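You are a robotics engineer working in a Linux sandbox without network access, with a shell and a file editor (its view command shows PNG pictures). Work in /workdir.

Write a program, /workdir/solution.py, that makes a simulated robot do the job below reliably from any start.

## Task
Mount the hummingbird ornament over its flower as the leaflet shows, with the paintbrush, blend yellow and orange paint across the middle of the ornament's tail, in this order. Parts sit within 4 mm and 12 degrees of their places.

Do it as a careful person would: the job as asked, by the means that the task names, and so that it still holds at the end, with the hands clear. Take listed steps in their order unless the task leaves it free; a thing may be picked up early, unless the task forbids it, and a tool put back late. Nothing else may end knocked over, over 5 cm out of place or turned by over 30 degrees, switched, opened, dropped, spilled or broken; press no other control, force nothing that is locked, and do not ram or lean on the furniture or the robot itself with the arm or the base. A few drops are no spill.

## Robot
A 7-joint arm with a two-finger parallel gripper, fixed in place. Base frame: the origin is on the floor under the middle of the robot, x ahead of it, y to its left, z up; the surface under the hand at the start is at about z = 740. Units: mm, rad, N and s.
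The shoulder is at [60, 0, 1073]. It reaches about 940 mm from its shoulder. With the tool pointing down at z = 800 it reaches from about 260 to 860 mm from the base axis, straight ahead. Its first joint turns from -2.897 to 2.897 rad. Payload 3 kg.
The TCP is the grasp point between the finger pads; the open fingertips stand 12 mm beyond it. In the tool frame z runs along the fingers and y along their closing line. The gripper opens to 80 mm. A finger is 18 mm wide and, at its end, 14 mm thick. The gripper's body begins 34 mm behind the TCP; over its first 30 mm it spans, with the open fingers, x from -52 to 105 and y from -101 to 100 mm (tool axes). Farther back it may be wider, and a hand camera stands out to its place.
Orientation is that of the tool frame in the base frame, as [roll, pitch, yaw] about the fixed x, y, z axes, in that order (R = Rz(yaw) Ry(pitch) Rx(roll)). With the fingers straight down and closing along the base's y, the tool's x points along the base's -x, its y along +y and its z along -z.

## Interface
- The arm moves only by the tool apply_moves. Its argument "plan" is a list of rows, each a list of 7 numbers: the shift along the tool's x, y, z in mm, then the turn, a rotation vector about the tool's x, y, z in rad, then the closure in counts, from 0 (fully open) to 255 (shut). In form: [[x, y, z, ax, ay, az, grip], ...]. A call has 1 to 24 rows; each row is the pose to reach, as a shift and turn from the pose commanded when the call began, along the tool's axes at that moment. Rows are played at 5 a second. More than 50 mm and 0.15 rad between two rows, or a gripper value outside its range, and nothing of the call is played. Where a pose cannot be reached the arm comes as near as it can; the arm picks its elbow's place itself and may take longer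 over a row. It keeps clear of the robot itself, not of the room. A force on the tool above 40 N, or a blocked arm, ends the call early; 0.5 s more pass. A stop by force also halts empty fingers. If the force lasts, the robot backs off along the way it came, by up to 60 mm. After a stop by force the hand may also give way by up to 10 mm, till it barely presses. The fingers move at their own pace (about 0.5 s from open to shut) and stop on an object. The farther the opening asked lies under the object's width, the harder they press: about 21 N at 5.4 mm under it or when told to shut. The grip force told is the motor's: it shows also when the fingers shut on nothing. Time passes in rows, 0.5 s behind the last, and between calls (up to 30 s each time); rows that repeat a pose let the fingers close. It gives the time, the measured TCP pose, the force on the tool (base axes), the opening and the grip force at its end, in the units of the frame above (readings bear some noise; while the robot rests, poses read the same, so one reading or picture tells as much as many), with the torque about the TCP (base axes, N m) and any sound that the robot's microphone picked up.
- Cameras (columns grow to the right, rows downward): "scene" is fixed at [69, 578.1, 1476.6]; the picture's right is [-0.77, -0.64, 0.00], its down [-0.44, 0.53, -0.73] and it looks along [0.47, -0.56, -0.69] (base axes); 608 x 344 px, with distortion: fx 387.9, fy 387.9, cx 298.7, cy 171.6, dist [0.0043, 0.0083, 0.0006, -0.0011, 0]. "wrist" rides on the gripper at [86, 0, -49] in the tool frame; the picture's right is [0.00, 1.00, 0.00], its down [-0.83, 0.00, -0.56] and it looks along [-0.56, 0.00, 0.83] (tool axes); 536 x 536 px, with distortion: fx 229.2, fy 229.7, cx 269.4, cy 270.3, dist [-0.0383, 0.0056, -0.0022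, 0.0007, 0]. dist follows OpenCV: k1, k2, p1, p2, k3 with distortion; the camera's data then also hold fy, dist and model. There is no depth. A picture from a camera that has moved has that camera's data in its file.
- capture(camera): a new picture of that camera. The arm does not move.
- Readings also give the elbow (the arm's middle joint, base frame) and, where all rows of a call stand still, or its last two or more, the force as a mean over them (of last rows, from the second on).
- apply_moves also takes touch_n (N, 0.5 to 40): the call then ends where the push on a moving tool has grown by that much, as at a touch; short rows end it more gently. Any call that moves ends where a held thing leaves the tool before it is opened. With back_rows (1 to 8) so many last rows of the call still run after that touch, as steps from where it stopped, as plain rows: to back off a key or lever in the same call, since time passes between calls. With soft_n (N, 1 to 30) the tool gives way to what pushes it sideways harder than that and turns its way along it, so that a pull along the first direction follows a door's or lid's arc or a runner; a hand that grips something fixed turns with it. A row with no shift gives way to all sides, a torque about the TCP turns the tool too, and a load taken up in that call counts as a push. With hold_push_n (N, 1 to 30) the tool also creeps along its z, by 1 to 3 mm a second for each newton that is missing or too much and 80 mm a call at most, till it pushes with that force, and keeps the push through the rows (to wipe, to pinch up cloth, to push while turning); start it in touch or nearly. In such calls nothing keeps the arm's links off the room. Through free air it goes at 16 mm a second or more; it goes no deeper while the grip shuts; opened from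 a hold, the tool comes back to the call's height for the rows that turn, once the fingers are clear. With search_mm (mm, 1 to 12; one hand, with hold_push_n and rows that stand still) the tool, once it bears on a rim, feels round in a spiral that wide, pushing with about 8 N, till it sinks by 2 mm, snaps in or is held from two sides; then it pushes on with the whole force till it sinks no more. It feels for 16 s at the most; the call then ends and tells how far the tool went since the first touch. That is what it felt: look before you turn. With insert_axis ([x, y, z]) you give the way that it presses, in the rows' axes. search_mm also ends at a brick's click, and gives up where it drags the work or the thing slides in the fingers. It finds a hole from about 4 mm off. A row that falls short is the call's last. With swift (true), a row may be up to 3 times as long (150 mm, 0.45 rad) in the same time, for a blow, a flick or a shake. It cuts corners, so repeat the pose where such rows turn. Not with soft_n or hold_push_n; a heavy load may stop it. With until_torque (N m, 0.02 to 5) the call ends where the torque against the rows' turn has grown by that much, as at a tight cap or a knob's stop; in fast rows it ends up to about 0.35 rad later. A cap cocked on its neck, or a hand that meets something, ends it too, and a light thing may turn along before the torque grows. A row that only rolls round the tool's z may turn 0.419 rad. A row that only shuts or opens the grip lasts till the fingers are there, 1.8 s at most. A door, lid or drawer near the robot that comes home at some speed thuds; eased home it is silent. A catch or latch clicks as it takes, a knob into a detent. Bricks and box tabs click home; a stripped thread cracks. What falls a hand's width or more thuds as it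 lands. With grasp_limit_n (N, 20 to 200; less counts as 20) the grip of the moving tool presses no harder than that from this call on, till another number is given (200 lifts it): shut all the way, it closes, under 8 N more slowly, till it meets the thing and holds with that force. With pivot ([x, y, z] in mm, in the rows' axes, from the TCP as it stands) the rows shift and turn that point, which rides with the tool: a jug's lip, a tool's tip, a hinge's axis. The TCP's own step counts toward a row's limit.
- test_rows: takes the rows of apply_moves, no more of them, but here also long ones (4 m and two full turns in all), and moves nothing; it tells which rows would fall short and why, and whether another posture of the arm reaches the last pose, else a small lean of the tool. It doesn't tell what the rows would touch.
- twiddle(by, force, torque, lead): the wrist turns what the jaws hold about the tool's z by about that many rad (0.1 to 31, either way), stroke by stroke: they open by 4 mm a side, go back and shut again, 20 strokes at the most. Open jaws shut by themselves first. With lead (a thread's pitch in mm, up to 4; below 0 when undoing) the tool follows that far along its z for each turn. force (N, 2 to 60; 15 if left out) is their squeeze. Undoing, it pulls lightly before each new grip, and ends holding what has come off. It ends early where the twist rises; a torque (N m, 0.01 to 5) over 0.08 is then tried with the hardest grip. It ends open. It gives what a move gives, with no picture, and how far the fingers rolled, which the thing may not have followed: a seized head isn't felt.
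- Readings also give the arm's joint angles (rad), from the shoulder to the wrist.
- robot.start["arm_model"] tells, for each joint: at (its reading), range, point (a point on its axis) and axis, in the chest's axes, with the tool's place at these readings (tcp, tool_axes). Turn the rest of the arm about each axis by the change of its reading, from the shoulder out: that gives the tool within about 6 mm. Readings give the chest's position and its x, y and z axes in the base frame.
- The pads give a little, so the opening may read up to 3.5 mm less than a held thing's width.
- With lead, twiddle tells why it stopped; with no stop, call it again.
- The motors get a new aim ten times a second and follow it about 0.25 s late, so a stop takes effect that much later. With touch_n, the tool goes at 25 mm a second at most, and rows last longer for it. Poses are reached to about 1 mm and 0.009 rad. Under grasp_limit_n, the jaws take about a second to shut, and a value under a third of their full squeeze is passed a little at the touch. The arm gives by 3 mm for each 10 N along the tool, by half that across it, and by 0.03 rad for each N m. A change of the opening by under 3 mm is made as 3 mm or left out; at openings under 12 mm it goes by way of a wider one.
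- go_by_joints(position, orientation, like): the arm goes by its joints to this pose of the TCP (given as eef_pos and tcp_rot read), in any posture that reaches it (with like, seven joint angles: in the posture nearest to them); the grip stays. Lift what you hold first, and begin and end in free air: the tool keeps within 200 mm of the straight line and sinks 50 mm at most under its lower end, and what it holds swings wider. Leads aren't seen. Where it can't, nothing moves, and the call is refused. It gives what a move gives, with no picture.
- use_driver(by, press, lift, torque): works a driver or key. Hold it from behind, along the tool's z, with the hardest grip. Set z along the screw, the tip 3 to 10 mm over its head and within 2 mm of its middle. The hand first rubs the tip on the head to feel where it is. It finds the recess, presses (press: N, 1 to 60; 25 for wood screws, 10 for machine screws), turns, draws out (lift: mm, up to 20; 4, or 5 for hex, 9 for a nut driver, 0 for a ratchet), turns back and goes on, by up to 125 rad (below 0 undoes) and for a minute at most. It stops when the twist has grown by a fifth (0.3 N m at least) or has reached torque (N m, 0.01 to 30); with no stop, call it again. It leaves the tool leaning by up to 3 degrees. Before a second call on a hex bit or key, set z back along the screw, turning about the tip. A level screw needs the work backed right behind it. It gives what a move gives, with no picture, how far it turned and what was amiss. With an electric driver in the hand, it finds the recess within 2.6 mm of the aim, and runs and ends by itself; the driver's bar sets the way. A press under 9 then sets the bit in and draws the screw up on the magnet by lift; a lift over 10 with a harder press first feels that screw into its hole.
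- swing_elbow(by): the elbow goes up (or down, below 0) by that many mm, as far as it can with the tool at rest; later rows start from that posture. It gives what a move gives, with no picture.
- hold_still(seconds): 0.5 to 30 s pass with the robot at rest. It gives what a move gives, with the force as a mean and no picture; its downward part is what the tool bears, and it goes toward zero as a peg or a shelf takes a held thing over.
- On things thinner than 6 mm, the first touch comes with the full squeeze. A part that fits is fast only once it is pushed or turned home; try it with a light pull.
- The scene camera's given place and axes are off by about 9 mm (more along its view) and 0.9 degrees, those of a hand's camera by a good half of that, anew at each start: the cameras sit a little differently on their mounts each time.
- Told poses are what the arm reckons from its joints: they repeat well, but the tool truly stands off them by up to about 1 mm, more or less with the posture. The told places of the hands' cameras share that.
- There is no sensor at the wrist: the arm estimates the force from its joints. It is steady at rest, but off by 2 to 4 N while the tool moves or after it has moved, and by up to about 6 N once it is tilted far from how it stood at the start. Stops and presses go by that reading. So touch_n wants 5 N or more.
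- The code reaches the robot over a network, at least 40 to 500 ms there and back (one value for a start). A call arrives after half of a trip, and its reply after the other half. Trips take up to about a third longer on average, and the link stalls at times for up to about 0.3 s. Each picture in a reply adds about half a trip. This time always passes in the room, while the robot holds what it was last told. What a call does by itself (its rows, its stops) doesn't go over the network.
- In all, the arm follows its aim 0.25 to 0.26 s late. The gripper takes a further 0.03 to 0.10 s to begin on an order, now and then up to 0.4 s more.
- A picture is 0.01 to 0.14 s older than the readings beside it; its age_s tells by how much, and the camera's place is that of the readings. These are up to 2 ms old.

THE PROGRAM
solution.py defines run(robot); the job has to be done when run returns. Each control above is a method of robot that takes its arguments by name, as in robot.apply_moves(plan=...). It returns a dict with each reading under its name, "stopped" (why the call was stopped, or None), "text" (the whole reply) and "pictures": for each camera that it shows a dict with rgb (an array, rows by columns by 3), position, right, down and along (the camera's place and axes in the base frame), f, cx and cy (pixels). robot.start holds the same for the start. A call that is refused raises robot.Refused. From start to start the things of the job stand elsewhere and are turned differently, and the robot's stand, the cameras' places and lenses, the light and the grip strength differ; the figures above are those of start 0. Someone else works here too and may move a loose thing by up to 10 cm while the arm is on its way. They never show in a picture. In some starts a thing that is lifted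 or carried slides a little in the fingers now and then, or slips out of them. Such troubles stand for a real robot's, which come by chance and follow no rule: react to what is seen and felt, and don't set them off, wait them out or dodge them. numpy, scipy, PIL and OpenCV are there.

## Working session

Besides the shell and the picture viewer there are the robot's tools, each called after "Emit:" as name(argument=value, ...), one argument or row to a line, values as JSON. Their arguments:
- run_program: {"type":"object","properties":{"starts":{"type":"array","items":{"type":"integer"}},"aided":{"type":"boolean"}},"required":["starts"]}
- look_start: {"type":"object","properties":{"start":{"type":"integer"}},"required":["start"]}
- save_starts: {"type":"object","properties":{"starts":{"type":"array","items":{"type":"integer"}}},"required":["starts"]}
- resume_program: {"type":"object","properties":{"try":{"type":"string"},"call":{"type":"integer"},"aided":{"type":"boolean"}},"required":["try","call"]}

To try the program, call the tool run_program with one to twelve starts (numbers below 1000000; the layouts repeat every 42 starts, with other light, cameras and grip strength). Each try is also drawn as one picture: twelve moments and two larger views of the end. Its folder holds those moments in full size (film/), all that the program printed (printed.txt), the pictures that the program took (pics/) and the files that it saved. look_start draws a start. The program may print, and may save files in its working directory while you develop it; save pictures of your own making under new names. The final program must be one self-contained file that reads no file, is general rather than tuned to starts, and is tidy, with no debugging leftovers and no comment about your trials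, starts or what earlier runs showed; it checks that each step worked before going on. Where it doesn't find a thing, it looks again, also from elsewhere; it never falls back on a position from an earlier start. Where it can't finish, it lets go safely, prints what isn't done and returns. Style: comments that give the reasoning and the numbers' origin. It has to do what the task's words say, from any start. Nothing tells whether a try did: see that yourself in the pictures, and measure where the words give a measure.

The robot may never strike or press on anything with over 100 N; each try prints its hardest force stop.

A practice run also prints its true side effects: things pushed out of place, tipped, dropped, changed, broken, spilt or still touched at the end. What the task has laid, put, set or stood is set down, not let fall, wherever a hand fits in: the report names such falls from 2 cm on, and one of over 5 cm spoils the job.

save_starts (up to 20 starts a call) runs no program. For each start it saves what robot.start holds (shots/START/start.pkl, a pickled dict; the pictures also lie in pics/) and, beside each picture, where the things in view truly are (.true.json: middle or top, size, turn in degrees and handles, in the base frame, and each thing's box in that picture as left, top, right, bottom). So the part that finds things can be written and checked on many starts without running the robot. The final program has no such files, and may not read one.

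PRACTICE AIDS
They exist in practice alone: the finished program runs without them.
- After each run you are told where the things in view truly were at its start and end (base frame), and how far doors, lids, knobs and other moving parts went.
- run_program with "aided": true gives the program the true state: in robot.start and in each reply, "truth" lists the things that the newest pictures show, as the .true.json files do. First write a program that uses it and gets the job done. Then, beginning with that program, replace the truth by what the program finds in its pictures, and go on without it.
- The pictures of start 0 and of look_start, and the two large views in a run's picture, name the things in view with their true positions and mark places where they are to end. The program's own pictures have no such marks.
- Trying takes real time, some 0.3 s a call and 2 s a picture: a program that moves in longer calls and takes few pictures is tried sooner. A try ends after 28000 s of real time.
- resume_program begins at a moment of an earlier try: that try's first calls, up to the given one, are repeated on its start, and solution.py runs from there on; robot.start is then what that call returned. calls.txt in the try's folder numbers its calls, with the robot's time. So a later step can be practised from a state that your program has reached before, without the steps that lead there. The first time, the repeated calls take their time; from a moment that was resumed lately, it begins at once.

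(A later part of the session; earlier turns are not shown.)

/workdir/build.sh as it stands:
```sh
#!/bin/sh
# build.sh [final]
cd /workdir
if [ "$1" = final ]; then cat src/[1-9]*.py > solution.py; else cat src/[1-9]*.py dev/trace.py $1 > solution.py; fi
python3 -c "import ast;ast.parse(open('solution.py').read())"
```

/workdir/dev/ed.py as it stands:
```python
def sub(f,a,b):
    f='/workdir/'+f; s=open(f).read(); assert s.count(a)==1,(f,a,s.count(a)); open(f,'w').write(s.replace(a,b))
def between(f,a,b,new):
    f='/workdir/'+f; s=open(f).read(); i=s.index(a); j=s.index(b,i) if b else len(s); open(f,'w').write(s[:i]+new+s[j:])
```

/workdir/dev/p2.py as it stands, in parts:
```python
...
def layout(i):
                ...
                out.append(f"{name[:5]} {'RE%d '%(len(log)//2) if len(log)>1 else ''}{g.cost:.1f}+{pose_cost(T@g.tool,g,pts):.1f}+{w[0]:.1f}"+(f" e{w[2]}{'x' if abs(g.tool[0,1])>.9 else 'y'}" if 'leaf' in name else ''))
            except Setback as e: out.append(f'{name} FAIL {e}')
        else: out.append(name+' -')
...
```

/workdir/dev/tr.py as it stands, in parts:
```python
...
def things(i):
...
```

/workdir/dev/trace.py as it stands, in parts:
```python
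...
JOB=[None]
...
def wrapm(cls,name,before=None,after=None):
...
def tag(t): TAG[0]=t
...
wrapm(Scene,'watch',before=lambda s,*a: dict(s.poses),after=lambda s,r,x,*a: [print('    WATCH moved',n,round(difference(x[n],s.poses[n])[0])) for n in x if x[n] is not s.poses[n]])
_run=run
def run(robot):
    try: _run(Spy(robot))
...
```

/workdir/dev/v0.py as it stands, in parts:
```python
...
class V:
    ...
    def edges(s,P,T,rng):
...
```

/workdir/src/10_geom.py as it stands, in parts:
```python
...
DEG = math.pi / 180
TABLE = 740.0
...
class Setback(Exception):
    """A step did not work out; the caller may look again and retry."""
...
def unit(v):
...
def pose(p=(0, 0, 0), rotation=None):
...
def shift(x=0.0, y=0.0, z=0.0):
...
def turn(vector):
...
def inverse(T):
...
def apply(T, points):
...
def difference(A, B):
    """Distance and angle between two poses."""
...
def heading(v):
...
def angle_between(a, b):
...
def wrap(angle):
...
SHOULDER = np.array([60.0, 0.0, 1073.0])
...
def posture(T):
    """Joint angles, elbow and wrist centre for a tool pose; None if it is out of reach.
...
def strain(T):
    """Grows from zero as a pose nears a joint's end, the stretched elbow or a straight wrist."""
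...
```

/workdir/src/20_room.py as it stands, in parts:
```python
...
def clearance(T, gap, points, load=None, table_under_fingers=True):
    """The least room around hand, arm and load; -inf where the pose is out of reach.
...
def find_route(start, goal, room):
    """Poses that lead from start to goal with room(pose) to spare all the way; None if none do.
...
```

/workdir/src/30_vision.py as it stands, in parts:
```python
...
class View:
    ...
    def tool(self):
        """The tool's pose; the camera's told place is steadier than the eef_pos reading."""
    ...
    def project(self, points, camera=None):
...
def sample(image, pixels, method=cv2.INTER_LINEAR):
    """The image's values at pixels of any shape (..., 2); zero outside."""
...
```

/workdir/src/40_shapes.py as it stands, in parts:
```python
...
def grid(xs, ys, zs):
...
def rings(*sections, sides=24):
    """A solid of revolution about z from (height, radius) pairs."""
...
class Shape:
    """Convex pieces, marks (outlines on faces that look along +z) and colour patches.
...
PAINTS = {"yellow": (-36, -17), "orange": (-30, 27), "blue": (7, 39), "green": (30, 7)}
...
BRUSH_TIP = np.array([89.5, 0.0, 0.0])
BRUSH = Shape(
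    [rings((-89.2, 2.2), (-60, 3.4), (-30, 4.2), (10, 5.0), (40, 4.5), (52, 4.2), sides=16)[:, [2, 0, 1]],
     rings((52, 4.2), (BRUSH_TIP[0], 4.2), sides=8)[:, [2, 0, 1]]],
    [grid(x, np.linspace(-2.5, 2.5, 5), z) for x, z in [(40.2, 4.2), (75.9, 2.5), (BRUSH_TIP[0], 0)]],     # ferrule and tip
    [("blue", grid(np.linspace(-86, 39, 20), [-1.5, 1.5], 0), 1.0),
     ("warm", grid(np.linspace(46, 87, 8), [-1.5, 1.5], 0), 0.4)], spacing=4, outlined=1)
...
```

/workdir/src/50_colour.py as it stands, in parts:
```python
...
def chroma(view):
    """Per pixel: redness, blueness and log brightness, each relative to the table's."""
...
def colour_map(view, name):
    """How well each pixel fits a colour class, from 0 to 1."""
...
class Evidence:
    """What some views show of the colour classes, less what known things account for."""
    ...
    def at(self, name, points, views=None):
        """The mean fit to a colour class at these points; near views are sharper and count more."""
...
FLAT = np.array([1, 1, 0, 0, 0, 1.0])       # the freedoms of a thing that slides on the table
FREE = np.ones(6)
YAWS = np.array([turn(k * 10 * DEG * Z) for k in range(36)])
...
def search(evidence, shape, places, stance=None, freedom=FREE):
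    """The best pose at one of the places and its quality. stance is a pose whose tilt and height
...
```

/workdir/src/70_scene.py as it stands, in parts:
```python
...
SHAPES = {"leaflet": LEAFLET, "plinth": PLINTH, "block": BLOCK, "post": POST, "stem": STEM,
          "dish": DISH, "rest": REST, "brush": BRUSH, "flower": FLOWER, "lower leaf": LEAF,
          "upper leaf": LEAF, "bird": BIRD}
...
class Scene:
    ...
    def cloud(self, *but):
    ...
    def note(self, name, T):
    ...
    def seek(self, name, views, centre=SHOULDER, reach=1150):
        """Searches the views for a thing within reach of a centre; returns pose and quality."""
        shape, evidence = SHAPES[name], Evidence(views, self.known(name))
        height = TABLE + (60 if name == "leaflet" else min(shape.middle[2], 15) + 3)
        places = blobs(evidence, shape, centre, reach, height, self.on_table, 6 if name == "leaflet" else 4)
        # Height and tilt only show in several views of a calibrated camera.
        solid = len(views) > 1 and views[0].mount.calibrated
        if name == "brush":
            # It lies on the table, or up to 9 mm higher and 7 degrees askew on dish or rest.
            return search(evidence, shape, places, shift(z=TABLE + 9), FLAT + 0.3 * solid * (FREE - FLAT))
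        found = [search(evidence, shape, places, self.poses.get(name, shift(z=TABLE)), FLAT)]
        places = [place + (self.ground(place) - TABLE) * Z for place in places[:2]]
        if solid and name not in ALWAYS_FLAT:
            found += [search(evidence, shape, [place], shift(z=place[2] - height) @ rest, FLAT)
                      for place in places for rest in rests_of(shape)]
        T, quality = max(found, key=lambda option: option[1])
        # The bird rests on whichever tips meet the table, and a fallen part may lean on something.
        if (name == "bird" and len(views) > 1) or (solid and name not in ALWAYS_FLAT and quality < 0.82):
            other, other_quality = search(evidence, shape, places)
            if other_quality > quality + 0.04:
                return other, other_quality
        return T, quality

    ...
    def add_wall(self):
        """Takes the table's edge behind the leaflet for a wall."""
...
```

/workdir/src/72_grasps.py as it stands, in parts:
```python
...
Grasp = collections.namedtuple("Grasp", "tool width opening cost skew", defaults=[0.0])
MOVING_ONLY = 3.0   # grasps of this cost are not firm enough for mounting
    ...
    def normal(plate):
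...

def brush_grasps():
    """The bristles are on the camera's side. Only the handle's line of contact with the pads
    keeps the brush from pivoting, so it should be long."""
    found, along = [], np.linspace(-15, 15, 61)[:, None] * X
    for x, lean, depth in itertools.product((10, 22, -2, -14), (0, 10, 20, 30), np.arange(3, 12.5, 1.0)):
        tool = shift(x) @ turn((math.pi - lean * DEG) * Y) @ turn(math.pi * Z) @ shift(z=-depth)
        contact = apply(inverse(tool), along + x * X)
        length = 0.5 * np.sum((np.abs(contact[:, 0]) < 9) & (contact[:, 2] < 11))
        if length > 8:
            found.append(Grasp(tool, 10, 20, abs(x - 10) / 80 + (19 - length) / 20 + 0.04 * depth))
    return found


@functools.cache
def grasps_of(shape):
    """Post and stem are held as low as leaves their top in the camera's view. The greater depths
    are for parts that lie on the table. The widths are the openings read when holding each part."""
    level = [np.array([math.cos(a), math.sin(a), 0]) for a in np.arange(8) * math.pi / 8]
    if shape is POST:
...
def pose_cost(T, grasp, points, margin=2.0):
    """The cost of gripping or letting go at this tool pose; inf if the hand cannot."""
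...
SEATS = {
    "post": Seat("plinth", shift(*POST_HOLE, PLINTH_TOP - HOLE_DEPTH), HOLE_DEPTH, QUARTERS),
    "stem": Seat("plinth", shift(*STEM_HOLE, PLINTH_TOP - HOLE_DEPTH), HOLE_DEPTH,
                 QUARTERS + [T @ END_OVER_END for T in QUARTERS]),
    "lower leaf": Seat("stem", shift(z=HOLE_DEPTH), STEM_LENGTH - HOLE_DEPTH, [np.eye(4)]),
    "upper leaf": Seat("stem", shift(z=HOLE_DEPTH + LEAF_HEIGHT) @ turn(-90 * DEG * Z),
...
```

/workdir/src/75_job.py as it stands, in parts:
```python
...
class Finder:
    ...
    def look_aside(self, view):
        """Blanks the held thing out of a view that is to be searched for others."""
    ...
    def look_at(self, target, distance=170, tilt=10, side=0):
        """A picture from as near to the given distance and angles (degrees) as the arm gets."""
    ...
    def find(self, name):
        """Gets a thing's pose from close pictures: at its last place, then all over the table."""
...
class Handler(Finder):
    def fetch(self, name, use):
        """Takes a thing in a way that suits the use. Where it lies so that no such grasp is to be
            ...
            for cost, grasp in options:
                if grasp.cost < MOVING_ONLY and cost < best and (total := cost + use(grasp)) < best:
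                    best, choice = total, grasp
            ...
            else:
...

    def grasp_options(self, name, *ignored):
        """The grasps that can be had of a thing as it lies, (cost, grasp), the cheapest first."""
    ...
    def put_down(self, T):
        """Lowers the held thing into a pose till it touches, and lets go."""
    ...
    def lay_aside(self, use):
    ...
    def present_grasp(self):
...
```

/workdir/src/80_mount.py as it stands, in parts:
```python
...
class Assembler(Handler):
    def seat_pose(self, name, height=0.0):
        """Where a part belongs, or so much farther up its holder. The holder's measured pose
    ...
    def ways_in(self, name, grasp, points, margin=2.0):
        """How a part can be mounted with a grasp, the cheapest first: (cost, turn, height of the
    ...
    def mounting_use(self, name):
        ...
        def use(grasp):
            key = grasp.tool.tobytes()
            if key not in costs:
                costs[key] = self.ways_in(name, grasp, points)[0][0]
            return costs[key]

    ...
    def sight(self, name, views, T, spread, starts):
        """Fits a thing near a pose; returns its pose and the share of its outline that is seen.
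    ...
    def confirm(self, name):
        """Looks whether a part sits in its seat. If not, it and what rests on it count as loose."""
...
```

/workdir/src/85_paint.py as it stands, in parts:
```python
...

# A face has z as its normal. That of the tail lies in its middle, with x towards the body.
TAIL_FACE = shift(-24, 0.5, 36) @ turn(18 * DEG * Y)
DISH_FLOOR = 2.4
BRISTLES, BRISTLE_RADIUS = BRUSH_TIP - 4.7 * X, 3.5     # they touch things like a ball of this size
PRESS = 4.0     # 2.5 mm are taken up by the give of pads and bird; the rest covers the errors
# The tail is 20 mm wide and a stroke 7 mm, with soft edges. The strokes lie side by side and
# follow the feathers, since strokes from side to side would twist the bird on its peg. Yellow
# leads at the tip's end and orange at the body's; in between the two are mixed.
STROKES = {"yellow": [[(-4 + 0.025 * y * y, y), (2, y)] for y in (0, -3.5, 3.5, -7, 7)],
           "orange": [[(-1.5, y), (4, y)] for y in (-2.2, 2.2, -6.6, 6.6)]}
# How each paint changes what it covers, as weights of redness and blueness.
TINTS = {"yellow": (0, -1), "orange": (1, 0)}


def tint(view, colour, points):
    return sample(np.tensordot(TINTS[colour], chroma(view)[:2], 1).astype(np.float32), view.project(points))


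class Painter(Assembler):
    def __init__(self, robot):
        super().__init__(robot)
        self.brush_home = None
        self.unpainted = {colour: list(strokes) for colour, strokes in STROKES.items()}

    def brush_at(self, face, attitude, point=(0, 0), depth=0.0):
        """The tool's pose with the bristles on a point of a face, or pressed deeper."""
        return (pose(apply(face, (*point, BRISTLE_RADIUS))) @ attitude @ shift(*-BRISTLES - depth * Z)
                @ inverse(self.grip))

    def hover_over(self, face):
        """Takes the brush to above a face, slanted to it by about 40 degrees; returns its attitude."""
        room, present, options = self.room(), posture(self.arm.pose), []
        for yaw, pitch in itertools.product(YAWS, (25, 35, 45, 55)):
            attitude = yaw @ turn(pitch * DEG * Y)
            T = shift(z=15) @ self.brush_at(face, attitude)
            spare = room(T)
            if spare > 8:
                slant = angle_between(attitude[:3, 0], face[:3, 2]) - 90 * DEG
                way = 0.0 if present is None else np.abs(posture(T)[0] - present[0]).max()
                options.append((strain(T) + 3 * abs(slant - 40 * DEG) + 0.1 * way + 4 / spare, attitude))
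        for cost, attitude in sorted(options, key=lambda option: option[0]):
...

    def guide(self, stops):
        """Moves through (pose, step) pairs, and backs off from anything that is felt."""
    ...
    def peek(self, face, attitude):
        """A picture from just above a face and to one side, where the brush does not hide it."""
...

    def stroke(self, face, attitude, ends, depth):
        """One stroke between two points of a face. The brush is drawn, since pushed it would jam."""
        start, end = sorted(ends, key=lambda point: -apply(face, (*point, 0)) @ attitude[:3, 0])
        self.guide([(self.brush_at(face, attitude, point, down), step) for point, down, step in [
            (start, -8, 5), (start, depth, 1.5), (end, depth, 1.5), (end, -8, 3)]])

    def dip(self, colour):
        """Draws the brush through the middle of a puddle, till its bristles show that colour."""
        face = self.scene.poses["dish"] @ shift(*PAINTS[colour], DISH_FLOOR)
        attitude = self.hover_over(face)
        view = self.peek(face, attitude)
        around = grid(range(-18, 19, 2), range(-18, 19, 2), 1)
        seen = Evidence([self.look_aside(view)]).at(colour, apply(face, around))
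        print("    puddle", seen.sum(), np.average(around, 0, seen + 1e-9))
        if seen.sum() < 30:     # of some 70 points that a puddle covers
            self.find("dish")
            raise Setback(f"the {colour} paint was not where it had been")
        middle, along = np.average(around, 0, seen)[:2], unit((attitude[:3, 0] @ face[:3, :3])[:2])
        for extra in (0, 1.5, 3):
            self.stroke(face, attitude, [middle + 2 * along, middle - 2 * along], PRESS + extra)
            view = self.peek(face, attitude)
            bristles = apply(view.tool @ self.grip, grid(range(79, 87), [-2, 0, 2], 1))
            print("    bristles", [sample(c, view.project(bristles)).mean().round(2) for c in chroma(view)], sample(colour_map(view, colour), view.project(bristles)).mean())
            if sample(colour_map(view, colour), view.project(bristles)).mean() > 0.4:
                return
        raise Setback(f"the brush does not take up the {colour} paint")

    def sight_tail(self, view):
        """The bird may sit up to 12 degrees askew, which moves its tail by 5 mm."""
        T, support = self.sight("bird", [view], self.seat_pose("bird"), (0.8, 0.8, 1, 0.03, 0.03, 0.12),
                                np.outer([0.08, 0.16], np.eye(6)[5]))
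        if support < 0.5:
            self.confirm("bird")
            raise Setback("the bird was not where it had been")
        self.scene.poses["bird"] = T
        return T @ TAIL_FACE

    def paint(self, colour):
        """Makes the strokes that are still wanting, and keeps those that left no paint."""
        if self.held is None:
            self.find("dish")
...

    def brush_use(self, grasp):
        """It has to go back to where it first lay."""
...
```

```bash
cd /workdir; cat > /tmp/e.py <<'EOF'
exec(open('/workdir/dev/ed.py').read())
f='src/85_paint.py'
between(f,"# A face has z","    def guide(",'''# A face has z as its normal. That of the tail lies in its middle, with x towards the body.
TAIL_FACE = shift(-24, 1, 36) @ turn(18 * DEG * Y)
DISH_FLOOR = 2.4
BRISTLES, BRISTLE_RADIUS = BRUSH_TIP - 4.7 * X, 3.5     # they touch things like a ball of this size
HANDLE = Shape([rings((-89.2, 4), (60, 4), sides=8)[:, [2, 0, 1]]])
PRESS = 4.0     # 2.5 mm are taken up by the give of pads and bird; the rest covers the errors
# The tail is a fan 21 mm wide and a stroke 7 mm, with soft edges. The strokes lie side by side
# and follow the feathers, since strokes from side to side would twist the bird on its peg. Each
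# coat covers about half of what is under it. Yellow leads at the tip's end and orange, with a
# second coat, at the body's; in between the two are mixed.
STROKES = {"yellow": [((-5 + 0.048 * y * y, y), (2.5, 0.9 * y)) for y in (0, -3, 3, -6, 6, -8.5, 8.5)],
           "orange": [((-3 + 0.025 * y * y, y), (3.5, 0.87 * y)) for y in (0, -4.2, 4.2, -8.4, 8.4)]
           + [((2, y), (3.5, y)) for y in (0, -5.5, 5.5)]}
# How each paint changes what it covers, as weights of redness and blueness. They are scaled so
# that one coat gives about 1.
TINTS = {"yellow": (0, -1.7), "orange": (12, 0)}


def tint(view, colour, face, ends):
    """How much of a paint's colour the view shows along a stroke, a little in from the tail's edge."""
    points = apply(face, np.c_[np.linspace(*ends, 8) * (1, 0.9), np.zeros(8)])
    return np.median(sample(np.tensordot(TINTS[colour], chroma(view)[:2], 1).astype(np.float32), view.project(points)))


class Painter(Assembler):
    def __init__(self, robot):
        super().__init__(robot)
        self.brush_home = None
        self.unpainted = dict(STROKES)
        self.first_tints = {}

    def brush_at(self, face, attitude, point=(0, 0), depth=0.0):
        """The tool's pose with the bristles on a point of a face, or pressed deeper."""
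        return (pose(apply(face, (*point, BRISTLE_RADIUS))) @ attitude @ shift(*-BRISTLES - depth * Z)
                @ inverse(self.grip))

    def hover_over(self, face):
        """Takes the brush to above a face, slanted to it by about 30 degrees; returns its attitude."""
        points, present, options = self.scene.cloud(), posture(self.arm.pose), []
        for yaw, pitch in itertools.product(YAWS, (25, 32, 40, 48, 56)):
            attitude = yaw @ turn(pitch * DEG * Y)
            T = self.brush_at(face, attitude)
            slant = angle_between(attitude[:3, 0], face[:3, 2]) - 90 * DEG
            spare = clearance(T, self.arm.gap, points, (HANDLE, self.grip)) if slant > 22 * DEG else 0
            if spare > 5:
                way = 0.0 if present is None else np.abs(posture(T)[0] - present[0]).max()
                options.append((strain(T) + 3 * abs(slant - 32 * DEG) + 0.1 * way + 5 / min(spare, 10), attitude))
        room = self.room()
        for cost, attitude in sorted(options, key=lambda option: option[0]):
            goal = shift(z=40) @ self.brush_at(face, attitude)
            if cost < 10 and find_route(self.arm.pose, goal, room):
                self.go(goal)
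                return attitude
        raise Setback("the brush cannot get there")

''')
between(f,"    def stroke(","    def brush_use(",'''    def stroke(self, face, attitude, ends, depth):
        """One stroke between two points of a face. The brush is drawn, since pushed it would jam.
        It rests a row at both ends, as the arm cuts corners."""
        start, end = sorted(ends, key=lambda point: -apply(face, (*point, 0)) @ attitude[:3, 0])
        self.guide([(self.brush_at(face, attitude, point, down), step) for point, down, step in [
            (start, -8, 5), (start, depth, 1.5), (start, depth, 1), (end, depth, 1.5), (end, depth, 1), (end, -8, 3)]])

    def dip(self, colour):
        """Draws the brush through the middle of a puddle, till its bristles show that colour."""
        face = self.scene.poses["dish"] @ shift(*PAINTS[colour], DISH_FLOOR)
        attitude = self.hover_over(face)
        around = grid(range(-18, 19, 2), range(-18, 19, 2), 1)
        seen = Evidence([self.look_aside(self.peek(face, attitude))]).at(colour, apply(face, around))
        if seen.sum() < 30:     # of some 80 points that a puddle covers
            self.find("dish")
            raise Setback(f"the {colour} paint was not where it had been")
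        middle, along = np.average(around, 0, seen)[:2], unit((attitude[:3, 0] @ face[:3, :3])[:2])
        for extra in (0, 1.5, 3):
            self.stroke(face, attitude, [middle + 1.5 * along, middle - 1.5 * along], PRESS + extra)
            view = self.peek(face, attitude)
            bristles = apply(view.tool @ self.grip, grid(range(79, 87), [-2, 0, 2], 1))
            if sample(colour_map(view, colour), view.project(bristles)).mean() > 0.4:
                return
        raise Setback(f"the brush does not take up the {colour} paint")

    def measure_bird(self):
        """The bird may sit some degrees askew, which moves its tail; so it is seen from two sides."""
        self.confirm("bird")
        views = [self.look_at(apply(self.seat_pose("bird"), (-15, 0, 36)), 130, *angles) for angles in [(10, 0), (45, 90)]]
        T, support = self.sight("bird", views, self.seat_pose("bird"), (0.7, 0.7, 1.5, 0.04, 0.04, 0.12), [0.1 * np.eye(6)[5]])
        if support < 0.5:
            raise Setback("the bird could not be measured")
        self.scene.poses["bird"] = T

    def sight_tail(self, view):
        """The tail's face. So near, the view only serves to follow small moves of the bird."""
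        T, support = self.sight("bird", [view], self.scene.poses["bird"], (0.3, 0.3, 0.2, 0.005, 0.005, 0.04),
                                [0.08 * np.eye(6)[5]])
        if support < 0.4:
            self.measure_bird()
            raise Setback("the bird was not where it had been")
        return T @ TAIL_FACE

    def paint(self, colour):
        """Makes the strokes of one colour. Those that leave no paint are made again, deeper and,
        as the tail falls away to its sides, farther out."""
        if self.held is None:
            self.measure_bird()
            self.find("dish")
            self.fetch("brush", self.brush_use)
        for extra in range(3):
            self.dip(colour)
            face = self.scene.poses["bird"] @ TAIL_FACE
            attitude = self.hover_over(face)
            view = self.peek(face, attitude)
            face, strokes = self.sight_tail(view), self.unpainted[colour]
            before = [self.first_tints.setdefault(ends, tint(view, colour, face, ends)) for ends in strokes]
            for k, ends in enumerate(strokes):
                # The brush stays pivoted, so each stroke goes a little deeper.
                self.stroke(face, attitude, np.multiply(ends, (1, 1 + 0.12 * extra)), PRESS + extra + 0.3 * k)
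            view = self.peek(face, attitude)
            face = self.sight_tail(view)
            self.unpainted[colour] = [ends for ends, first in zip(strokes, before)
                                      if tint(view, colour, face, ends) < first + 0.35]
            if not self.unpainted[colour]:
                break
        # One lane that will not show the paint is rather off the tail's edge than bare.
        if len(self.unpainted[colour]) > 1:
            raise Setback(f"the {colour} paint does not cover the tail")
        del self.unpainted[colour]

''')
sub('src/70_scene.py','''            # It lies on the table, or up to 9 mm higher and 7 degrees askew on dish or rest.
            return search(evidence, shape, places, shift(z=TABLE + 9), FLAT + 0.3 * solid * (FREE - FLAT))
''','''            # It lies on the table, or up to 9 mm higher and 7 degrees askew on dish or rest.
            found = search(evidence, shape, places, shift(z=TABLE + 9), FLAT + 0.3 * solid * (FREE - FLAT))
            if solid and found[1] < 0.75:       # once it has fallen, it may lean on anything
                return max(found, search(evidence, shape, places, shift(z=TABLE + 20)), key=lambda option: option[1])
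            return found
''')
open('/workdir/dev/trace.py').read()
sub('dev/trace.py',"_run=run\n","""wrapm(Painter,'paint',before=lambda s,c: (tag('paint '+c),print('PAINT',c,'#',s.arm.robot.n)))
wrapm(Painter,'hover_over',after=lambda s,r,x,f: print(f'  hover #{s.arm.robot.n} brush dir in face',(r[:3,0]@f[:3,:3]).round(2).tolist(),f'strain {strain(s.arm.pose):.1f}'))
_tint=tint
def tint(view,colour,face,ends):
    r=_tint(view,colour,face,ends); f=JOB[0].first_tints.get(ends)
    if f is not None: print(f'{ends[0][1]}:{r-f:.2f}',end='\\n' if ends==JOB[0].unpainted[colour][-1] else ' ')
    return r
_run=run
""")
EOF
python3 /tmp/e.py
cat > dev/p7.py <<'EOF'
# brush feasibility on the true layouts
exec(open('/workdir/dev/p2.py').read())
class FA: pass
for i in eval(sys.argv[1]):
    J=layout(i); S=J.scene; t0=time.time()
    if any(n not in S.poses for n in ('plinth','brush','dish')): print(i,'missing',[n for n in SHAPES if n not in S.poses]); continue
    for name in SEATS: S.poses[name]=J.seat_pose(name); S.mounted.append(name)
    S.add_wall() if 0 else 0
    J.brush_home=None; S.note('brush',S.poses['brush'])
    o=J.grasp_options('brush'); T=S.poses['brush']
    r=np.linalg.norm((T[:3,3]-SHOULDER)[:2]); rel=wrap(heading(T[:3,0])-heading(T[:3,3]-SHOULDER))/DEG
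    if not o: print(i,'NOGRASP',r,rel); continue
    c,g=o[0]; out=f'{i} r{r:.0f} rel{rel:.0f} z{T[2,3]:.0f} n{len(o)} cost {c:.2f} at {g.tool[:3,3].round(1).tolist()} z{g.tool[:3,2].round(2).tolist()}'
    J.arm=FA(); J.arm.pose=shift(z=80)@T@g.tool; J.arm.gap=9; J.held='brush'; J.grip=inverse(g.tool); J.grasp=g; J.brush_home=T; del S.poses['brush']
    def go(T): J.arm.pose=T
    J.go=go
    for face in (S.poses['dish']@shift(*PAINTS['yellow'],DISH_FLOOR),S.poses['bird']@TAIL_FACE,S.poses['dish']@shift(*PAINTS['orange'],DISH_FLOOR),S.poses['bird']@TAIL_FACE):
        try:
            a=J.hover_over(face); out+=f' | {(a[:3,0]@face[:3,:3]).round(1).tolist()} s{strain(J.brush_at(face,a)):.1f}'
        except Setback as e: out+=' | FAIL'
    out+=f' back {J.brush_use(g):.1f} {time.time()-t0:.0f}s'
    print(out,flush=True)
EOF
./build.sh; cat dev/ld.py | head -8; (python3 dev/p7.py "range(0,21)" > /tmp/a.txt 2>&1 & python3 dev/p7.py "range(21,42)" > /tmp/b.txt 2>&1; wait); cat /tmp/a.txt /tmp/b.txt
```

```text
import sys,pickle,glob,re,time,json
sys.path.insert(0,'/workdir/dev')
from mont import mont
for f in sorted(glob.glob('/workdir/src/[1-8]*.py')): exec(compile(open(f).read(),f,'exec'))
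np.set_printoptions(precision=2,suppress=True,linewidth=170)
def tcp(last): return pose(last['eef_pos'],Rotation.from_euler('xyz',last['tcp_rot']).as_matrix())
def loadlog(path):
    L=pickle.load(open(path+'/log.pkl','rb'))
0 r589 rel-125 z753 n5 cost 0.89 at [10.0, 0.0, 10.0] z[0.0, 0.0, -1.0] | [-0.2, -0.8, -0.5] s0.0 | [0.1, 0.8, -0.5] s0.0 | [-0.6, -0.6, -0.5] s0.1 | [0.1, 0.8, -0.5] s0.0 back 0.4 2s
1 missing ['leaflet', 'dish', 'rest']
2 r443 rel97 z753 n27 cost 0.94 at [19.3, 0.0, 7.5] z[0.34, 0.0, -0.94] | [0.7, -0.4, -0.6] s0.0 | [0.5, -0.7, -0.5] s0.0 | [0.6, 0.5, -0.5] s0.1 | [0.8, -0.3, -0.5] s0.0 back 0.4 2s
3 r583 rel21 z745 n11 cost 1.52 at [-2.0, 0.0, 8.0] z[0.0, 0.0, -1.0] | [0.5, -0.7, -0.5] s0.0 | [0.1, -0.8, -0.5] s0.0 | [0.8, 0.2, -0.5] s0.1 | [0.1, -0.8, -0.5] s0.0 back 1.0 2s
4 r715 rel51 z745 n8 cost 1.11 at [6.2, 0.0, 10.3] z[0.34, 0.0, -0.94] | [0.5, -0.7, -0.5] s0.2 | [0.4, 0.7, -0.5] s0.0 | [0.7, -0.5, -0.5] s0.1 | [0.4, 0.7, -0.5] s0.0 back 0.2 2s
5 missing ['leaflet', 'block', 'dish', 'rest']
6 missing ['leaflet', 'block', 'dish', 'rest']
7 r467 rel68 z745 n1 cost 1.75 at [-17.8, 0.0, 10.3] z[0.34, 0.0, -0.94] | [-0.3, 0.8, -0.5] s0.1 | [0.7, 0.4, -0.5] s0.0 | [-0.1, 0.8, -0.5] s0.1 | [0.7, 0.4, -0.5] s0.0 back 0.5 3s
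8 r636 rel-101 z745 n25 cost 0.40 at [10.0, 0.0, 8.0] z[0.0, 0.0, -1.0] | [-0.3, -0.8, -0.5] s0.0 | [0.2, 0.8, -0.5] s0.0 | [-0.5, -0.7, -0.5] s0.1 | [0.2, 0.8, -0.5] s0.0 back 0.0 2s
9 r542 rel174 z745 n25 cost 0.62 at [8.3, 0.0, 9.8] z[0.17, 0.0, -0.98] | [-0.6, -0.6, -0.5] s0.0 | [0.4, -0.7, -0.5] s0.0 | [-0.5, -0.7, -0.5] s0.0 | [0.4, -0.7, -0.5] s0.0 back 0.0 2s
10 r487 rel56 z753 n18 cost 1.61 at [-7.0, 0.0, 8.7] z[0.5, 0.0, -0.87] | [-0.7, 0.5, -0.5] s0.3 | [0.4, -0.7, -0.5] s0.0 | [-0.8, 0.1, -0.5] s0.5 | [0.4, -0.7, -0.5] s0.0 back 0.7 3s
11 missing ['leaflet', 'block', 'dish', 'rest']
12 r506 rel-70 z753 n62 cost 1.01 at [10.0, 0.0, 10.0] z[0.0, 0.0, -1.0] | [0.2, -0.8, -0.5] s0.0 | [0.1, 0.8, -0.5] s0.0 | [-0.4, -0.8, -0.5] s0.1 | [0.1, 0.8, -0.5] s0.0 back 0.5 2s
13 r496 rel-66 z745 n25 cost 1.10 at [10.0, 0.0, 8.0] z[0.0, 0.0, -1.0] | [0.4, -0.8, -0.5] s0.0 | [0.1, -0.8, -0.5] s0.0 | [0.8, 0.2, -0.5] s0.0 | [0.1, -0.8, -0.5] s0.0 back 0.7 2s
14 r636 rel71 z753 n39 cost 0.70 at [7.3, 0.0, 7.5] z[0.34, 0.0, -0.94] | [-0.4, 0.7, -0.5] s0.1 | [0.9, -0.0, -0.5] s0.1 | [-0.4, 0.7, -0.5] s0.1 | [0.9, -0.0, -0.5] s0.1 back 0.4 2s
15 r434 rel50 z745 n3 cost 2.12 at [-5.8, 0.0, 10.3] z[0.34, 0.0, -0.94] | [0.1, -0.8, -0.5] s0.2 | [0.2, 0.8, -0.5] s0.0 | [-0.4, 0.7, -0.5] s0.4 | [0.8, -0.3, -0.5] s0.2 back 1.1 3s
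16 r657 rel-17 z753 n48 cost 0.52 at [10.0, 0.0, 8.0] z[0.0, 0.0, -1.0] | [0.4, -0.8, -0.5] s0.0 | [0.1, -0.8, -0.5] s0.0 | [-0.5, -0.7, -0.5] s0.1 | [0.1, -0.8, -0.5] s0.0 back 0.1 3s
17 missing ['leaflet', 'dish', 'rest']
18 r452 rel-84 z745 n25 cost 1.22 at [6.2, 0.0, 10.3] z[0.34, 0.0, -0.94] | [0.1, -0.8, -0.5] s0.0 | [0.8, 0.4, -0.5] s0.0 | [-0.5, -0.7, -0.5] s0.1 | [0.8, -0.3, -0.5] s0.0 back 0.3 2s
19 r329 rel-105 z745 n12 cost 1.47 at [6.2, 0.0, 10.3] z[0.34, 0.0, -0.94] | [0.4, -0.7, -0.5] s0.1 | [0.1, 0.8, -0.5] s0.0 | [0.8, -0.3, -0.5] s0.0 | [0.1, 0.8, -0.5] s0.0 back 0.6 2s
20 r490 rel140 z745 n25 cost 0.69 at [8.3, 0.0, 9.8] z[0.17, 0.0, -0.98] | [-0.3, 0.8, -0.5] s0.0 | [0.6, -0.6, -0.5] s0.0 | [-0.3, 0.8, -0.5] s0.1 | [0.6, -0.6, -0.5] s0.0 back 0.1 2s
21 r521 rel63 z745 n21 cost 1.33 at [8.3, 0.0, 9.8] z[0.17, 0.0, -0.98] | [-0.3, 0.8, -0.5] s0.1 | [0.1, 0.8, -0.5] s0.0 | [-0.3, 0.8, -0.5] s0.1 | [0.1, 0.8, -0.5] s0.0 back 0.7 2s
22 missing ['leaflet', 'dish', 'rest']
23 missing ['leaflet', 'block', 'dish', 'rest']
24 missing ['leaflet', 'dish', 'rest']
25 r398 rel151 z745 n12 cost 0.98 at [6.2, 0.0, 10.3] z[0.34, 0.0, -0.94] | [0.4, -0.7, -0.5] s0.1 | [0.1, 0.8, -0.5] s0.0 | [0.3, -0.8, -0.5] s0.2 | [0.1, 0.8, -0.5] s0.0 back 0.1 2s
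26 r388 rel88 z745 n12 cost 1.32 at [6.2, 0.0, 10.3] z[0.34, 0.0, -0.94] | [0.4, -0.7, -0.5] s0.1 | [0.8, 0.4, -0.5] s0.0 | [0.8, -0.3, -0.5] s0.0 | [0.1, 0.8, -0.5] s0.0 back 0.4 2s
27 missing ['leaflet', 'block', 'dish', 'rest']
28 r522 rel170 z746 n30 cost 0.40 at [8.4, 0.0, 8.9] z[0.17, 0.0, -0.98] | [-0.4, -0.7, -0.5] s0.0 | [0.5, 0.7, -0.5] s0.0 | [-0.4, -0.7, -0.5] s0.0 | [0.5, 0.7, -0.5] s0.0 back 0.0 2s
29 missing ['leaflet', 'dish', 'rest']
30 NOGRASP 601.2694903285881 15.284499453183745
31 r529 rel-100 z745 n25 cost 0.78 at [8.3, 0.0, 9.8] z[0.17, 0.0, -0.98] | [-0.8, -0.1, -0.5] s0.0 | [0.1, -0.8, -0.5] s0.0 | [-0.8, -0.3, -0.5] s0.0 | [0.1, -0.8, -0.5] s0.0 back 0.2 2s
32 missing ['leaflet', 'block', 'dish', 'rest']
33 NOGRASP 568.2050686151964 167.97492951599614
34 missing ['leaflet', 'dish', 'rest']
35 r537 rel13 z745 n6 cost 1.42 at [-2.0, 0.0, 8.0] z[0.0, 0.0, -1.0] | [0.4, -0.8, -0.5] s0.0 | [0.1, 0.8, -0.5] s0.0 | [-0.6, -0.6, -0.5] s0.1 | [0.1, 0.8, -0.5] s0.0 back 0.9 2s
36 NOGRASP 416.9436412754127 95.870354484233
37 r563 rel87 z752 n53 cost 0.74 at [10.0, 0.0, 10.0] z[0.0, 0.0, -1.0] | [-0.5, -0.7, -0.5] s0.0 | [0.1, -0.8, -0.5] s0.0 | [-0.5, -0.7, -0.5] s0.0 | [0.1, -0.8, -0.5] s0.0 back 0.3 3s
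38 missing ['leaflet', 'block', 'dish']
39 missing ['leaflet', 'dish', 'rest']
40 r815 rel179 z745 n4 cost 0.86 at [22.0, 0.0, 8.0] z[0.0, 0.0, -1.0] | [0.2, -0.8, -0.5] s0.0 | [0.2, -0.8, -0.5] s0.0 | [0.3, -0.8, -0.5] s0.0 | [0.2, -0.8, -0.5] s0.0 back 0.3 2s
41 r748 rel-4 z749 n73 cost 0.23 at [10.0, 0.0, 4.0] z[0.0, 0.0, -1.0] | [0.4, -0.7, -0.5] s0.0 | [0.2, 0.8, -0.5] s0.0 | [-0.4, -0.7, -0.5] s0.2 | [0.2, 0.8, -0.5] s0.0 back 0.0 2s
```

```bash
cd /workdir; cat > /tmp/e.py <<'EOF'
exec(open('/workdir/dev/ed.py').read())
f='src/85_paint.py'
sub(f,'''        """Takes the brush to above a face, slanted to it by about 30 degrees; returns its attitude."""''','''        """Takes the brush to above a face and returns its attitude: best along the face's x, where
        no feather lies under the ferrule, and slanted to it by about 35 degrees."""''')
sub(f,'''                options.append((strain(T) + 3 * abs(slant - 32 * DEG) + 0.1 * way + 5 / min(spare, 10), attitude))''',
'''                options.append((strain(T) + 3 * abs(slant - 35 * DEG) + abs(attitude[:3, 0] @ face[:3, 1])
                                + 0.1 * way + 5 / min(spare, 10), attitude))''')
EOF
python3 /tmp/e.py; cat > /tmp/q.py <<'EOF'
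import sys; sys.argv=['x']
exec(open('/workdir/dev/p2.py').read())
for i in (30,33,36,7,15):
    J=layout(i); S=J.scene
    for name in SEATS: S.poses[name]=J.seat_pose(name); S.mounted.append(name)
    S.note('brush',S.poses['brush']); T=S.poses['brush']
    print(i,[(t['centre'],t['yaw'],t['tilt'],t.get('foot_top_z')) for t in things(i) if t['name']=='paintbrush'])
    for n in S.poses:
        if n!='brush':
            P=apply(inverse(T)@S.poses[n],SHAPES[n].cloud); k=np.linalg.norm(P[:,1:]*(1,0.2),axis=1)+np.maximum(0,np.abs(P[:,0])-30); j=k.argmin()
            if k[j]<70: print('   ',n,P[j].round(), len(J.grasp_options('brush',n)))
    print('   no obstacles',len(J.grasp_options('brush',*S.poses)))
EOF
python3 /tmp/q.py
```

```text
30 [([661.0, 18.0, 748.0], 17.0, 5, [736.0, 760.0])]
    plinth [30. 63.  4.] 0
    dish [-54.  -2.   1.] 0
    upper leaf [23. 52. 25.] 0
   no obstacles 45
33 [([624.0, -69.0, 745.0], 161.0, 2, [737.0, 752.0])]
    dish [22. 26.  4.] 0
   no obstacles 25
36 [([459.0, -121.0, 745.0], 79.0, 2, [737.0, 752.0])]
    dish [-16. -11.   4.] 24
   no obstacles 24
7 [([522.0, 67.0, 745.0], 76.0, 2, [737.0, 752.0])]
   no obstacles 25
15 [([493.0, -34.0, 745.0], 46.0, 45, [735.0, 754.0])]
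    dish [ 32. -19.   4.] 4
   no obstacles 4
```

```bash
cd /workdir; cat > /tmp/e.py <<'EOF'
exec(open('/workdir/dev/ed.py').read())
between('src/72_grasps.py','def brush_grasps','@functools.cache\ndef grasps_of','''def brush_grasps():
    """For painting it is held near its middle, with the bristles in the camera's view. Only the
    handle's line of contact with the pads keeps it from pivoting, so that should be long."""
    found, along = [], np.linspace(-15, 15, 61)[:, None] * X
    for x, lean, depth, side in itertools.product((10, 22, -2, -14, 34, 46, -30, -46, -62, -76),
                                                  (0, 10, 20, 30, -15, -30), range(3, 13), (math.pi, 0)):
        tool = shift(x) @ turn((math.pi - lean * DEG) * Y) @ turn(side * Z) @ shift(z=-depth)
        contact = apply(inverse(tool), along + x * X)
        length = 0.5 * np.sum((np.abs(contact[:, 0]) < 9) & (contact[:, 2] < 11))
        firm = side and lean >= 0 and -14 <= x <= 22
        if length > 8 and (firm or (depth in (4, 7, 9, 10) and lean % 15 == 0)):
            width = np.interp(x, (-89, 10, 52), (5, 10, 8.4))
            cost = abs(x - 10) / 80 + (19 - length) / 20 + 0.04 * depth
            found.append(Grasp(tool, width, width + 9, cost + (0 if firm else MOVING_ONLY)))
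    return found


''')
sub('src/75_job.py',"if grasp.cost < MOVING_ONLY and cost < best and","if cost < best and")
sub('src/80_mount.py','''            key = grasp.tool.tobytes()
            if key not in costs:
                costs[key] = self.ways_in(name, grasp, points)[0][0]
''','''            key = grasp.tool.tobytes()
            if key not in costs:
                costs[key] = self.ways_in(name, grasp, points)[0][0] if grasp.cost < MOVING_ONLY else math.inf
''')
f='src/85_paint.py'
sub(f,'''self.fetch("brush", self.brush_use)
        for extra''','''self.fetch("brush", self.painting_use)
        for extra''')
between(f,"    def brush_use(",None,'''    def painting_use(self, grasp):
        """Best is a grasp that also serves to put the brush back."""
        return math.inf if grasp.cost >= MOVING_ONLY else min(self.returning_use(grasp), 4.0)

    def returning_use(self, grasp):
        return 0.0 if self.brush_home is None else self.brush_place(grasp)[0]

    def brush_place(self, grasp):
        """The cost of putting the brush back with a grasp, and the pose for it: its own place or,
        if the ornament now keeps the hand from that, one well within 5 cm and 30 degrees of it."""
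        points, best = self.scene.cloud("brush"), (math.inf, None)
        for cost, x, y, z, yaw in sorted(
                (math.hypot(x, y, 1.5 * yaw) / 8 + z / 5, x, y, z, yaw) for x, y, z, yaw in itertools.product(
                    (0, -20, 20), (0, -8, 8, -20, 20), (0, 4, 8), (0, -15, 15))):
            if cost < best[0]:
                T = shift(z=z) @ self.brush_home @ shift(x, y) @ turn(yaw * DEG * Z)
                best = min(best, (cost + pose_cost(T @ grasp.tool, grasp, points, 0.5), T), key=lambda option: option[0])
        return best

    def take(self, name, grasp):
        T = self.scene.poses[name]
        super().take(name, grasp)
        if name == "brush" and self.brush_home is None:
            self.brush_home = T

    def put_brush_back(self):
        if self.held is None:
            self.fetch("brush", self.returning_use)
        cost, T = self.brush_place(self.present_grasp())
        if cost == math.inf:
            self.lay_aside(self.returning_use)
            raise Setback("the brush cannot be put back as it is held")
        self.put_down(T)
        self.find("brush")
        distance, angle = difference(self.scene.poses["brush"], self.brush_home)
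        if distance > 42 or angle > 25 * DEG:
            raise Setback("the brush has rolled away from its place")
        self.brush_home = None
''')
EOF
python3 /tmp/e.py
cat > dev/p7.py <<'EOF'
# brush feasibility on the true layouts
exec(open('/workdir/dev/p2.py').read())
class FA: pass
print(len(grasps_of(BRUSH)))
for i in eval(sys.argv[1]):
    J=layout(i); S=J.scene; t0=time.time()
    if any(n not in S.poses for n in ('plinth','brush')): print(i,'missing',[n for n in SHAPES if n not in S.poses]); continue
    for name in SEATS: S.poses[name]=J.seat_pose(name); S.mounted.append(name)
    J.brush_home=None; S.note('brush',S.poses['brush']); T=S.poses['brush']
    r=np.linalg.norm((T[:3,3]-SHOULDER)[:2]); rel=wrap(heading(T[:3,0])-heading(T[:3,3]-SHOULDER))/DEG
    out=[f'{i} r{r:.0f} rel{rel:.0f} z{T[2,3]:.0f}']
    J.arm=FA(); J.arm.gap=9; J.find=lambda n: None
    def take(n,g):
        T=S.poses.pop(n); J.arm.pose=shift(z=80)@T@g.tool; J.held=n; J.grip=inverse(g.tool); J.grasp=g
        if J.brush_home is None: J.brush_home=T
        out.append(f'TAKE{g.tool[:3,3].round().tolist()} c{g.cost:.1f}')
    def put(T):
        S.poses['brush']=T; J.held=None; d,a=difference(T,J.brush_home); out.append(f'PUT {d:.0f}mm {a/DEG:.0f}d')
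    def go(T): J.arm.pose=T
    J.go,J.take,J.put_down=go,take,put
    try:
        J.fetch('brush',J.painting_use)
        for face in ([S.poses['dish']@shift(*PAINTS[c],DISH_FLOOR) for c in TINTS] if 'dish' in S.poses else [])+[S.poses['bird']@TAIL_FACE]:
            a=J.hover_over(face); out.append(f'{(a[:3,0]@face[:3,:3]).round(1).tolist()} s{strain(J.brush_at(face,a)):.1f}' if face[2,3]>800 else f's{strain(J.brush_at(face,a)):.1f}')
        try: J.put_brush_back()
        except Setback as e: J.put_brush_back()
    except Setback as e: out.append(f'FAIL {e}')
    print(' | '.join(out),f'{time.time()-t0:.0f}s',flush=True)
EOF
./build.sh; (python3 dev/p7.py "range(0,21)" > /tmp/a.txt 2>&1 & python3 dev/p7.py "range(21,42)" > /tmp/b.txt 2>&1; wait); cat /tmp/a.txt /tmp/b.txt
```

```text
429
0 r589 rel-125 z753 | TAKE[10.0, 0.0, 10.0] c0.5 | s0.0 | s0.1 | [0.8, 0.0, -0.6] s0.1 | PUT 0mm 0d 2s
1 r696 rel157 z754 | TAKE[9.0, 0.0, 3.0] c0.1 | [0.8, -0.0, -0.6] s0.0 | PUT 0mm 0d 1s
2 r443 rel97 z753 | TAKE[19.0, 0.0, 8.0] c0.5 | s0.0 | s0.0 | [0.8, 0.0, -0.6] s0.0 | PUT 0mm 0d 2s
3 r583 rel21 z745 | TAKE[-2.0, 0.0, 8.0] c0.5 | s0.0 | s0.1 | [-0.7, -0.0, -0.7] s0.0 | PUT 0mm 0d 1s
4 r715 rel51 z745 | TAKE[6.0, 0.0, 10.0] c0.9 | s0.0 | s0.0 | [0.8, 0.2, -0.6] s0.1 | PUT 0mm 0d 1s
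5 r499 rel-132 z754 | TAKE[9.0, 0.0, 3.0] c0.1 | [0.8, -0.0, -0.6] s0.0 | PUT 0mm 0d 2s
6 r467 rel-177 z753 | TAKE[9.0, 0.0, 3.0] c0.1 | [0.8, -0.2, -0.6] s0.0 | PUT 0mm 0d 1s
7 r467 rel68 z745 | TAKE[-18.0, 0.0, 10.0] c1.2 | s0.0 | s0.0 | [-0.7, 0.0, -0.7] s0.0 | PUT 0mm 0d 2s
8 r636 rel-101 z745 | TAKE[10.0, 0.0, 8.0] c0.4 | s0.0 | s0.1 | [-0.7, -0.0, -0.7] s0.0 | PUT 0mm 0d 1s
9 r542 rel174 z745 | TAKE[8.0, 0.0, 10.0] c0.6 | s0.0 | s0.1 | [0.3, -0.8, -0.6] s0.0 | PUT 0mm 0d 1s
10 r487 rel56 z753 | TAKE[-7.0, 0.0, 9.0] c0.9 | s0.4 | s0.5 | [0.8, -0.0, -0.6] s0.0 | PUT 0mm 0d 3s
11 r787 rel-54 z753 | TAKE[9.0, 0.0, 3.0] c0.1 | [0.8, 0.3, -0.5] s0.0 | PUT 0mm 0d 1s
12 r506 rel-70 z753 | TAKE[10.0, 0.0, 10.0] c0.5 | s0.0 | s0.1 | [0.8, 0.0, -0.6] s0.1 | PUT 0mm 0d 2s
13 r496 rel-66 z745 | TAKE[10.0, 0.0, 8.0] c0.4 | s0.0 | s0.0 | [0.8, -0.0, -0.6] s0.4 | PUT 0mm 0d 1s
14 r636 rel71 z753 | TAKE[8.0, 0.0, 9.0] c0.4 | s0.0 | s0.0 | [-0.7, 0.0, -0.7] s0.0 | PUT 0mm 0d 2s
15 r434 rel50 z745 | TAKE[-6.0, 0.0, 10.0] c1.1 | s0.0 | s0.3 | [0.8, -0.3, -0.5] s0.2 | PUT 0mm 0d 2s
16 r657 rel-17 z753 | TAKE[10.0, 0.0, 9.0] c0.4 | s0.1 | s0.0 | [-0.7, 0.0, -0.7] s0.0 | PUT 0mm 0d 3s
17 r771 rel-104 z745 | TAKE[10.0, 0.0, 8.0] c0.4 | [-0.7, -0.0, -0.7] s0.0 | PUT 0mm 0d 0s
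18 r452 rel-84 z745 | TAKE[6.0, 0.0, 10.0] c0.9 | s0.0 | s0.0 | [0.8, 0.0, -0.6] s0.0 | PUT 0mm 0d 1s
19 r329 rel-105 z745 | TAKE[6.0, 0.0, 10.0] c0.9 | s0.0 | s0.0 | [0.8, 0.1, -0.6] s0.0 | PUT 0mm 0d 1s
20 r490 rel140 z745 | TAKE[8.0, 0.0, 10.0] c0.6 | s0.0 | s0.0 | [-0.7, -0.1, -0.7] s0.0 | PUT 0mm 0d 1s
429
21 r521 rel63 z745 | TAKE[8.0, 0.0, 10.0] c0.6 | s0.0 | s0.2 | [0.8, -0.3, -0.5] s0.0 | PUT 0mm 0d 1s
22 r576 rel144 z745 | TAKE[10.0, 0.0, 8.0] c0.4 | [-0.7, 0.0, -0.7] s0.0 | PUT 0mm 0d 1s
23 r404 rel-131 z745 | TAKE[8.0, 0.0, 10.0] c0.6 | [0.8, -0.2, -0.6] s0.1 | PUT 0mm 0d 0s
24 r757 rel63 z751 | TAKE[8.0, 0.0, 5.0] c0.2 | [-0.7, 0.0, -0.7] s0.0 | PUT 0mm 0d 1s
25 r398 rel151 z745 | TAKE[6.0, 0.0, 10.0] c0.9 | s0.1 | s0.2 | [-0.7, 0.1, -0.7] s0.0 | PUT 0mm 0d 1s
26 r388 rel88 z745 | TAKE[6.0, 0.0, 10.0] c0.9 | s0.0 | s0.0 | [0.8, 0.0, -0.6] s0.0 | PUT 0mm 0d 1s
27 r634 rel-38 z745 | TAKE[10.0, 0.0, 8.0] c0.4 | [-0.7, 0.0, -0.7] s0.0 | PUT 0mm 0d 0s
28 r522 rel170 z746 | TAKE[8.0, 0.0, 9.0] c0.4 | s0.1 | s0.2 | [0.8, 0.1, -0.6] s0.1 | PUT 0mm 0d 1s
29 r476 rel22 z753 | TAKE[10.0, 0.0, 3.0] c0.2 | [0.9, 0.0, -0.5] s0.0 | PUT 0mm 0d 1s
30 r601 rel15 z748 | FAIL the hand cannot get at the brush 0s
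31 r529 rel-100 z745 | TAKE[8.0, 0.0, 10.0] c0.6 | s0.0 | s0.0 | [0.8, -0.0, -0.6] s0.0 | PUT 0mm 0d 1s
32 r578 rel17 z752 | TAKE[10.0, 0.0, 3.0] c0.2 | [-0.7, 0.0, -0.7] s0.0 | PUT 0mm 0d 1s
33 r568 rel168 z745 | TAKE[22.0, 0.0, 9.0] c3.6 | PUT 366mm 161d | TAKE[22.0, 0.0, 8.0] c0.5 | s0.0 | s0.0 | [0.9, 0.0, -0.5] s0.0 | PUT 0mm 0d 2s
34 r345 rel-179 z745 | TAKE[6.0, 0.0, 10.0] c0.9 | [0.8, -0.0, -0.6] s0.0 | PUT 0mm 0d 0s
35 r537 rel13 z745 | TAKE[-2.0, 0.0, 8.0] c0.5 | s0.0 | s0.1 | [0.8, 0.0, -0.6] s0.1 | PUT 0mm 0d 1s
36 r417 rel96 z745 | TAKE[49.0, 0.0, 10.0] c4.2 | PUT 587mm 79d | TAKE[18.0, 0.0, 10.0] c1.1 | s0.1 | s0.1 | [-0.7, -0.0, -0.7] s0.2 | PUT 8mm 0d 4s
37 r563 rel87 z752 | TAKE[10.0, 0.0, 10.0] c0.5 | s0.1 | s0.2 | [-0.7, -0.1, -0.7] s0.0 | PUT 0mm 0d 2s
38 r716 rel51 z754 | TAKE[8.0, 0.0, 3.0] c0.0 | [0.6, -0.5, -0.6] s0.0 | PUT 0mm 0d 1s
39 r740 rel17 z753 | TAKE[10.0, 0.0, 3.0] c0.2 | [0.9, 0.1, -0.5] s0.1 | PUT 0mm 0d 1s
40 r815 rel179 z745 | TAKE[22.0, 0.0, 8.0] c0.5 | s0.0 | s0.0 | [0.9, -0.1, -0.5] s0.0 | PUT 0mm 0d 1s
41 r748 rel-4 z749 | TAKE[10.0, 0.0, 4.0] c0.2 | s0.0 | s0.0 | [-0.7, -0.0, -0.7] s0.0 | PUT 0mm 0d 1s
```

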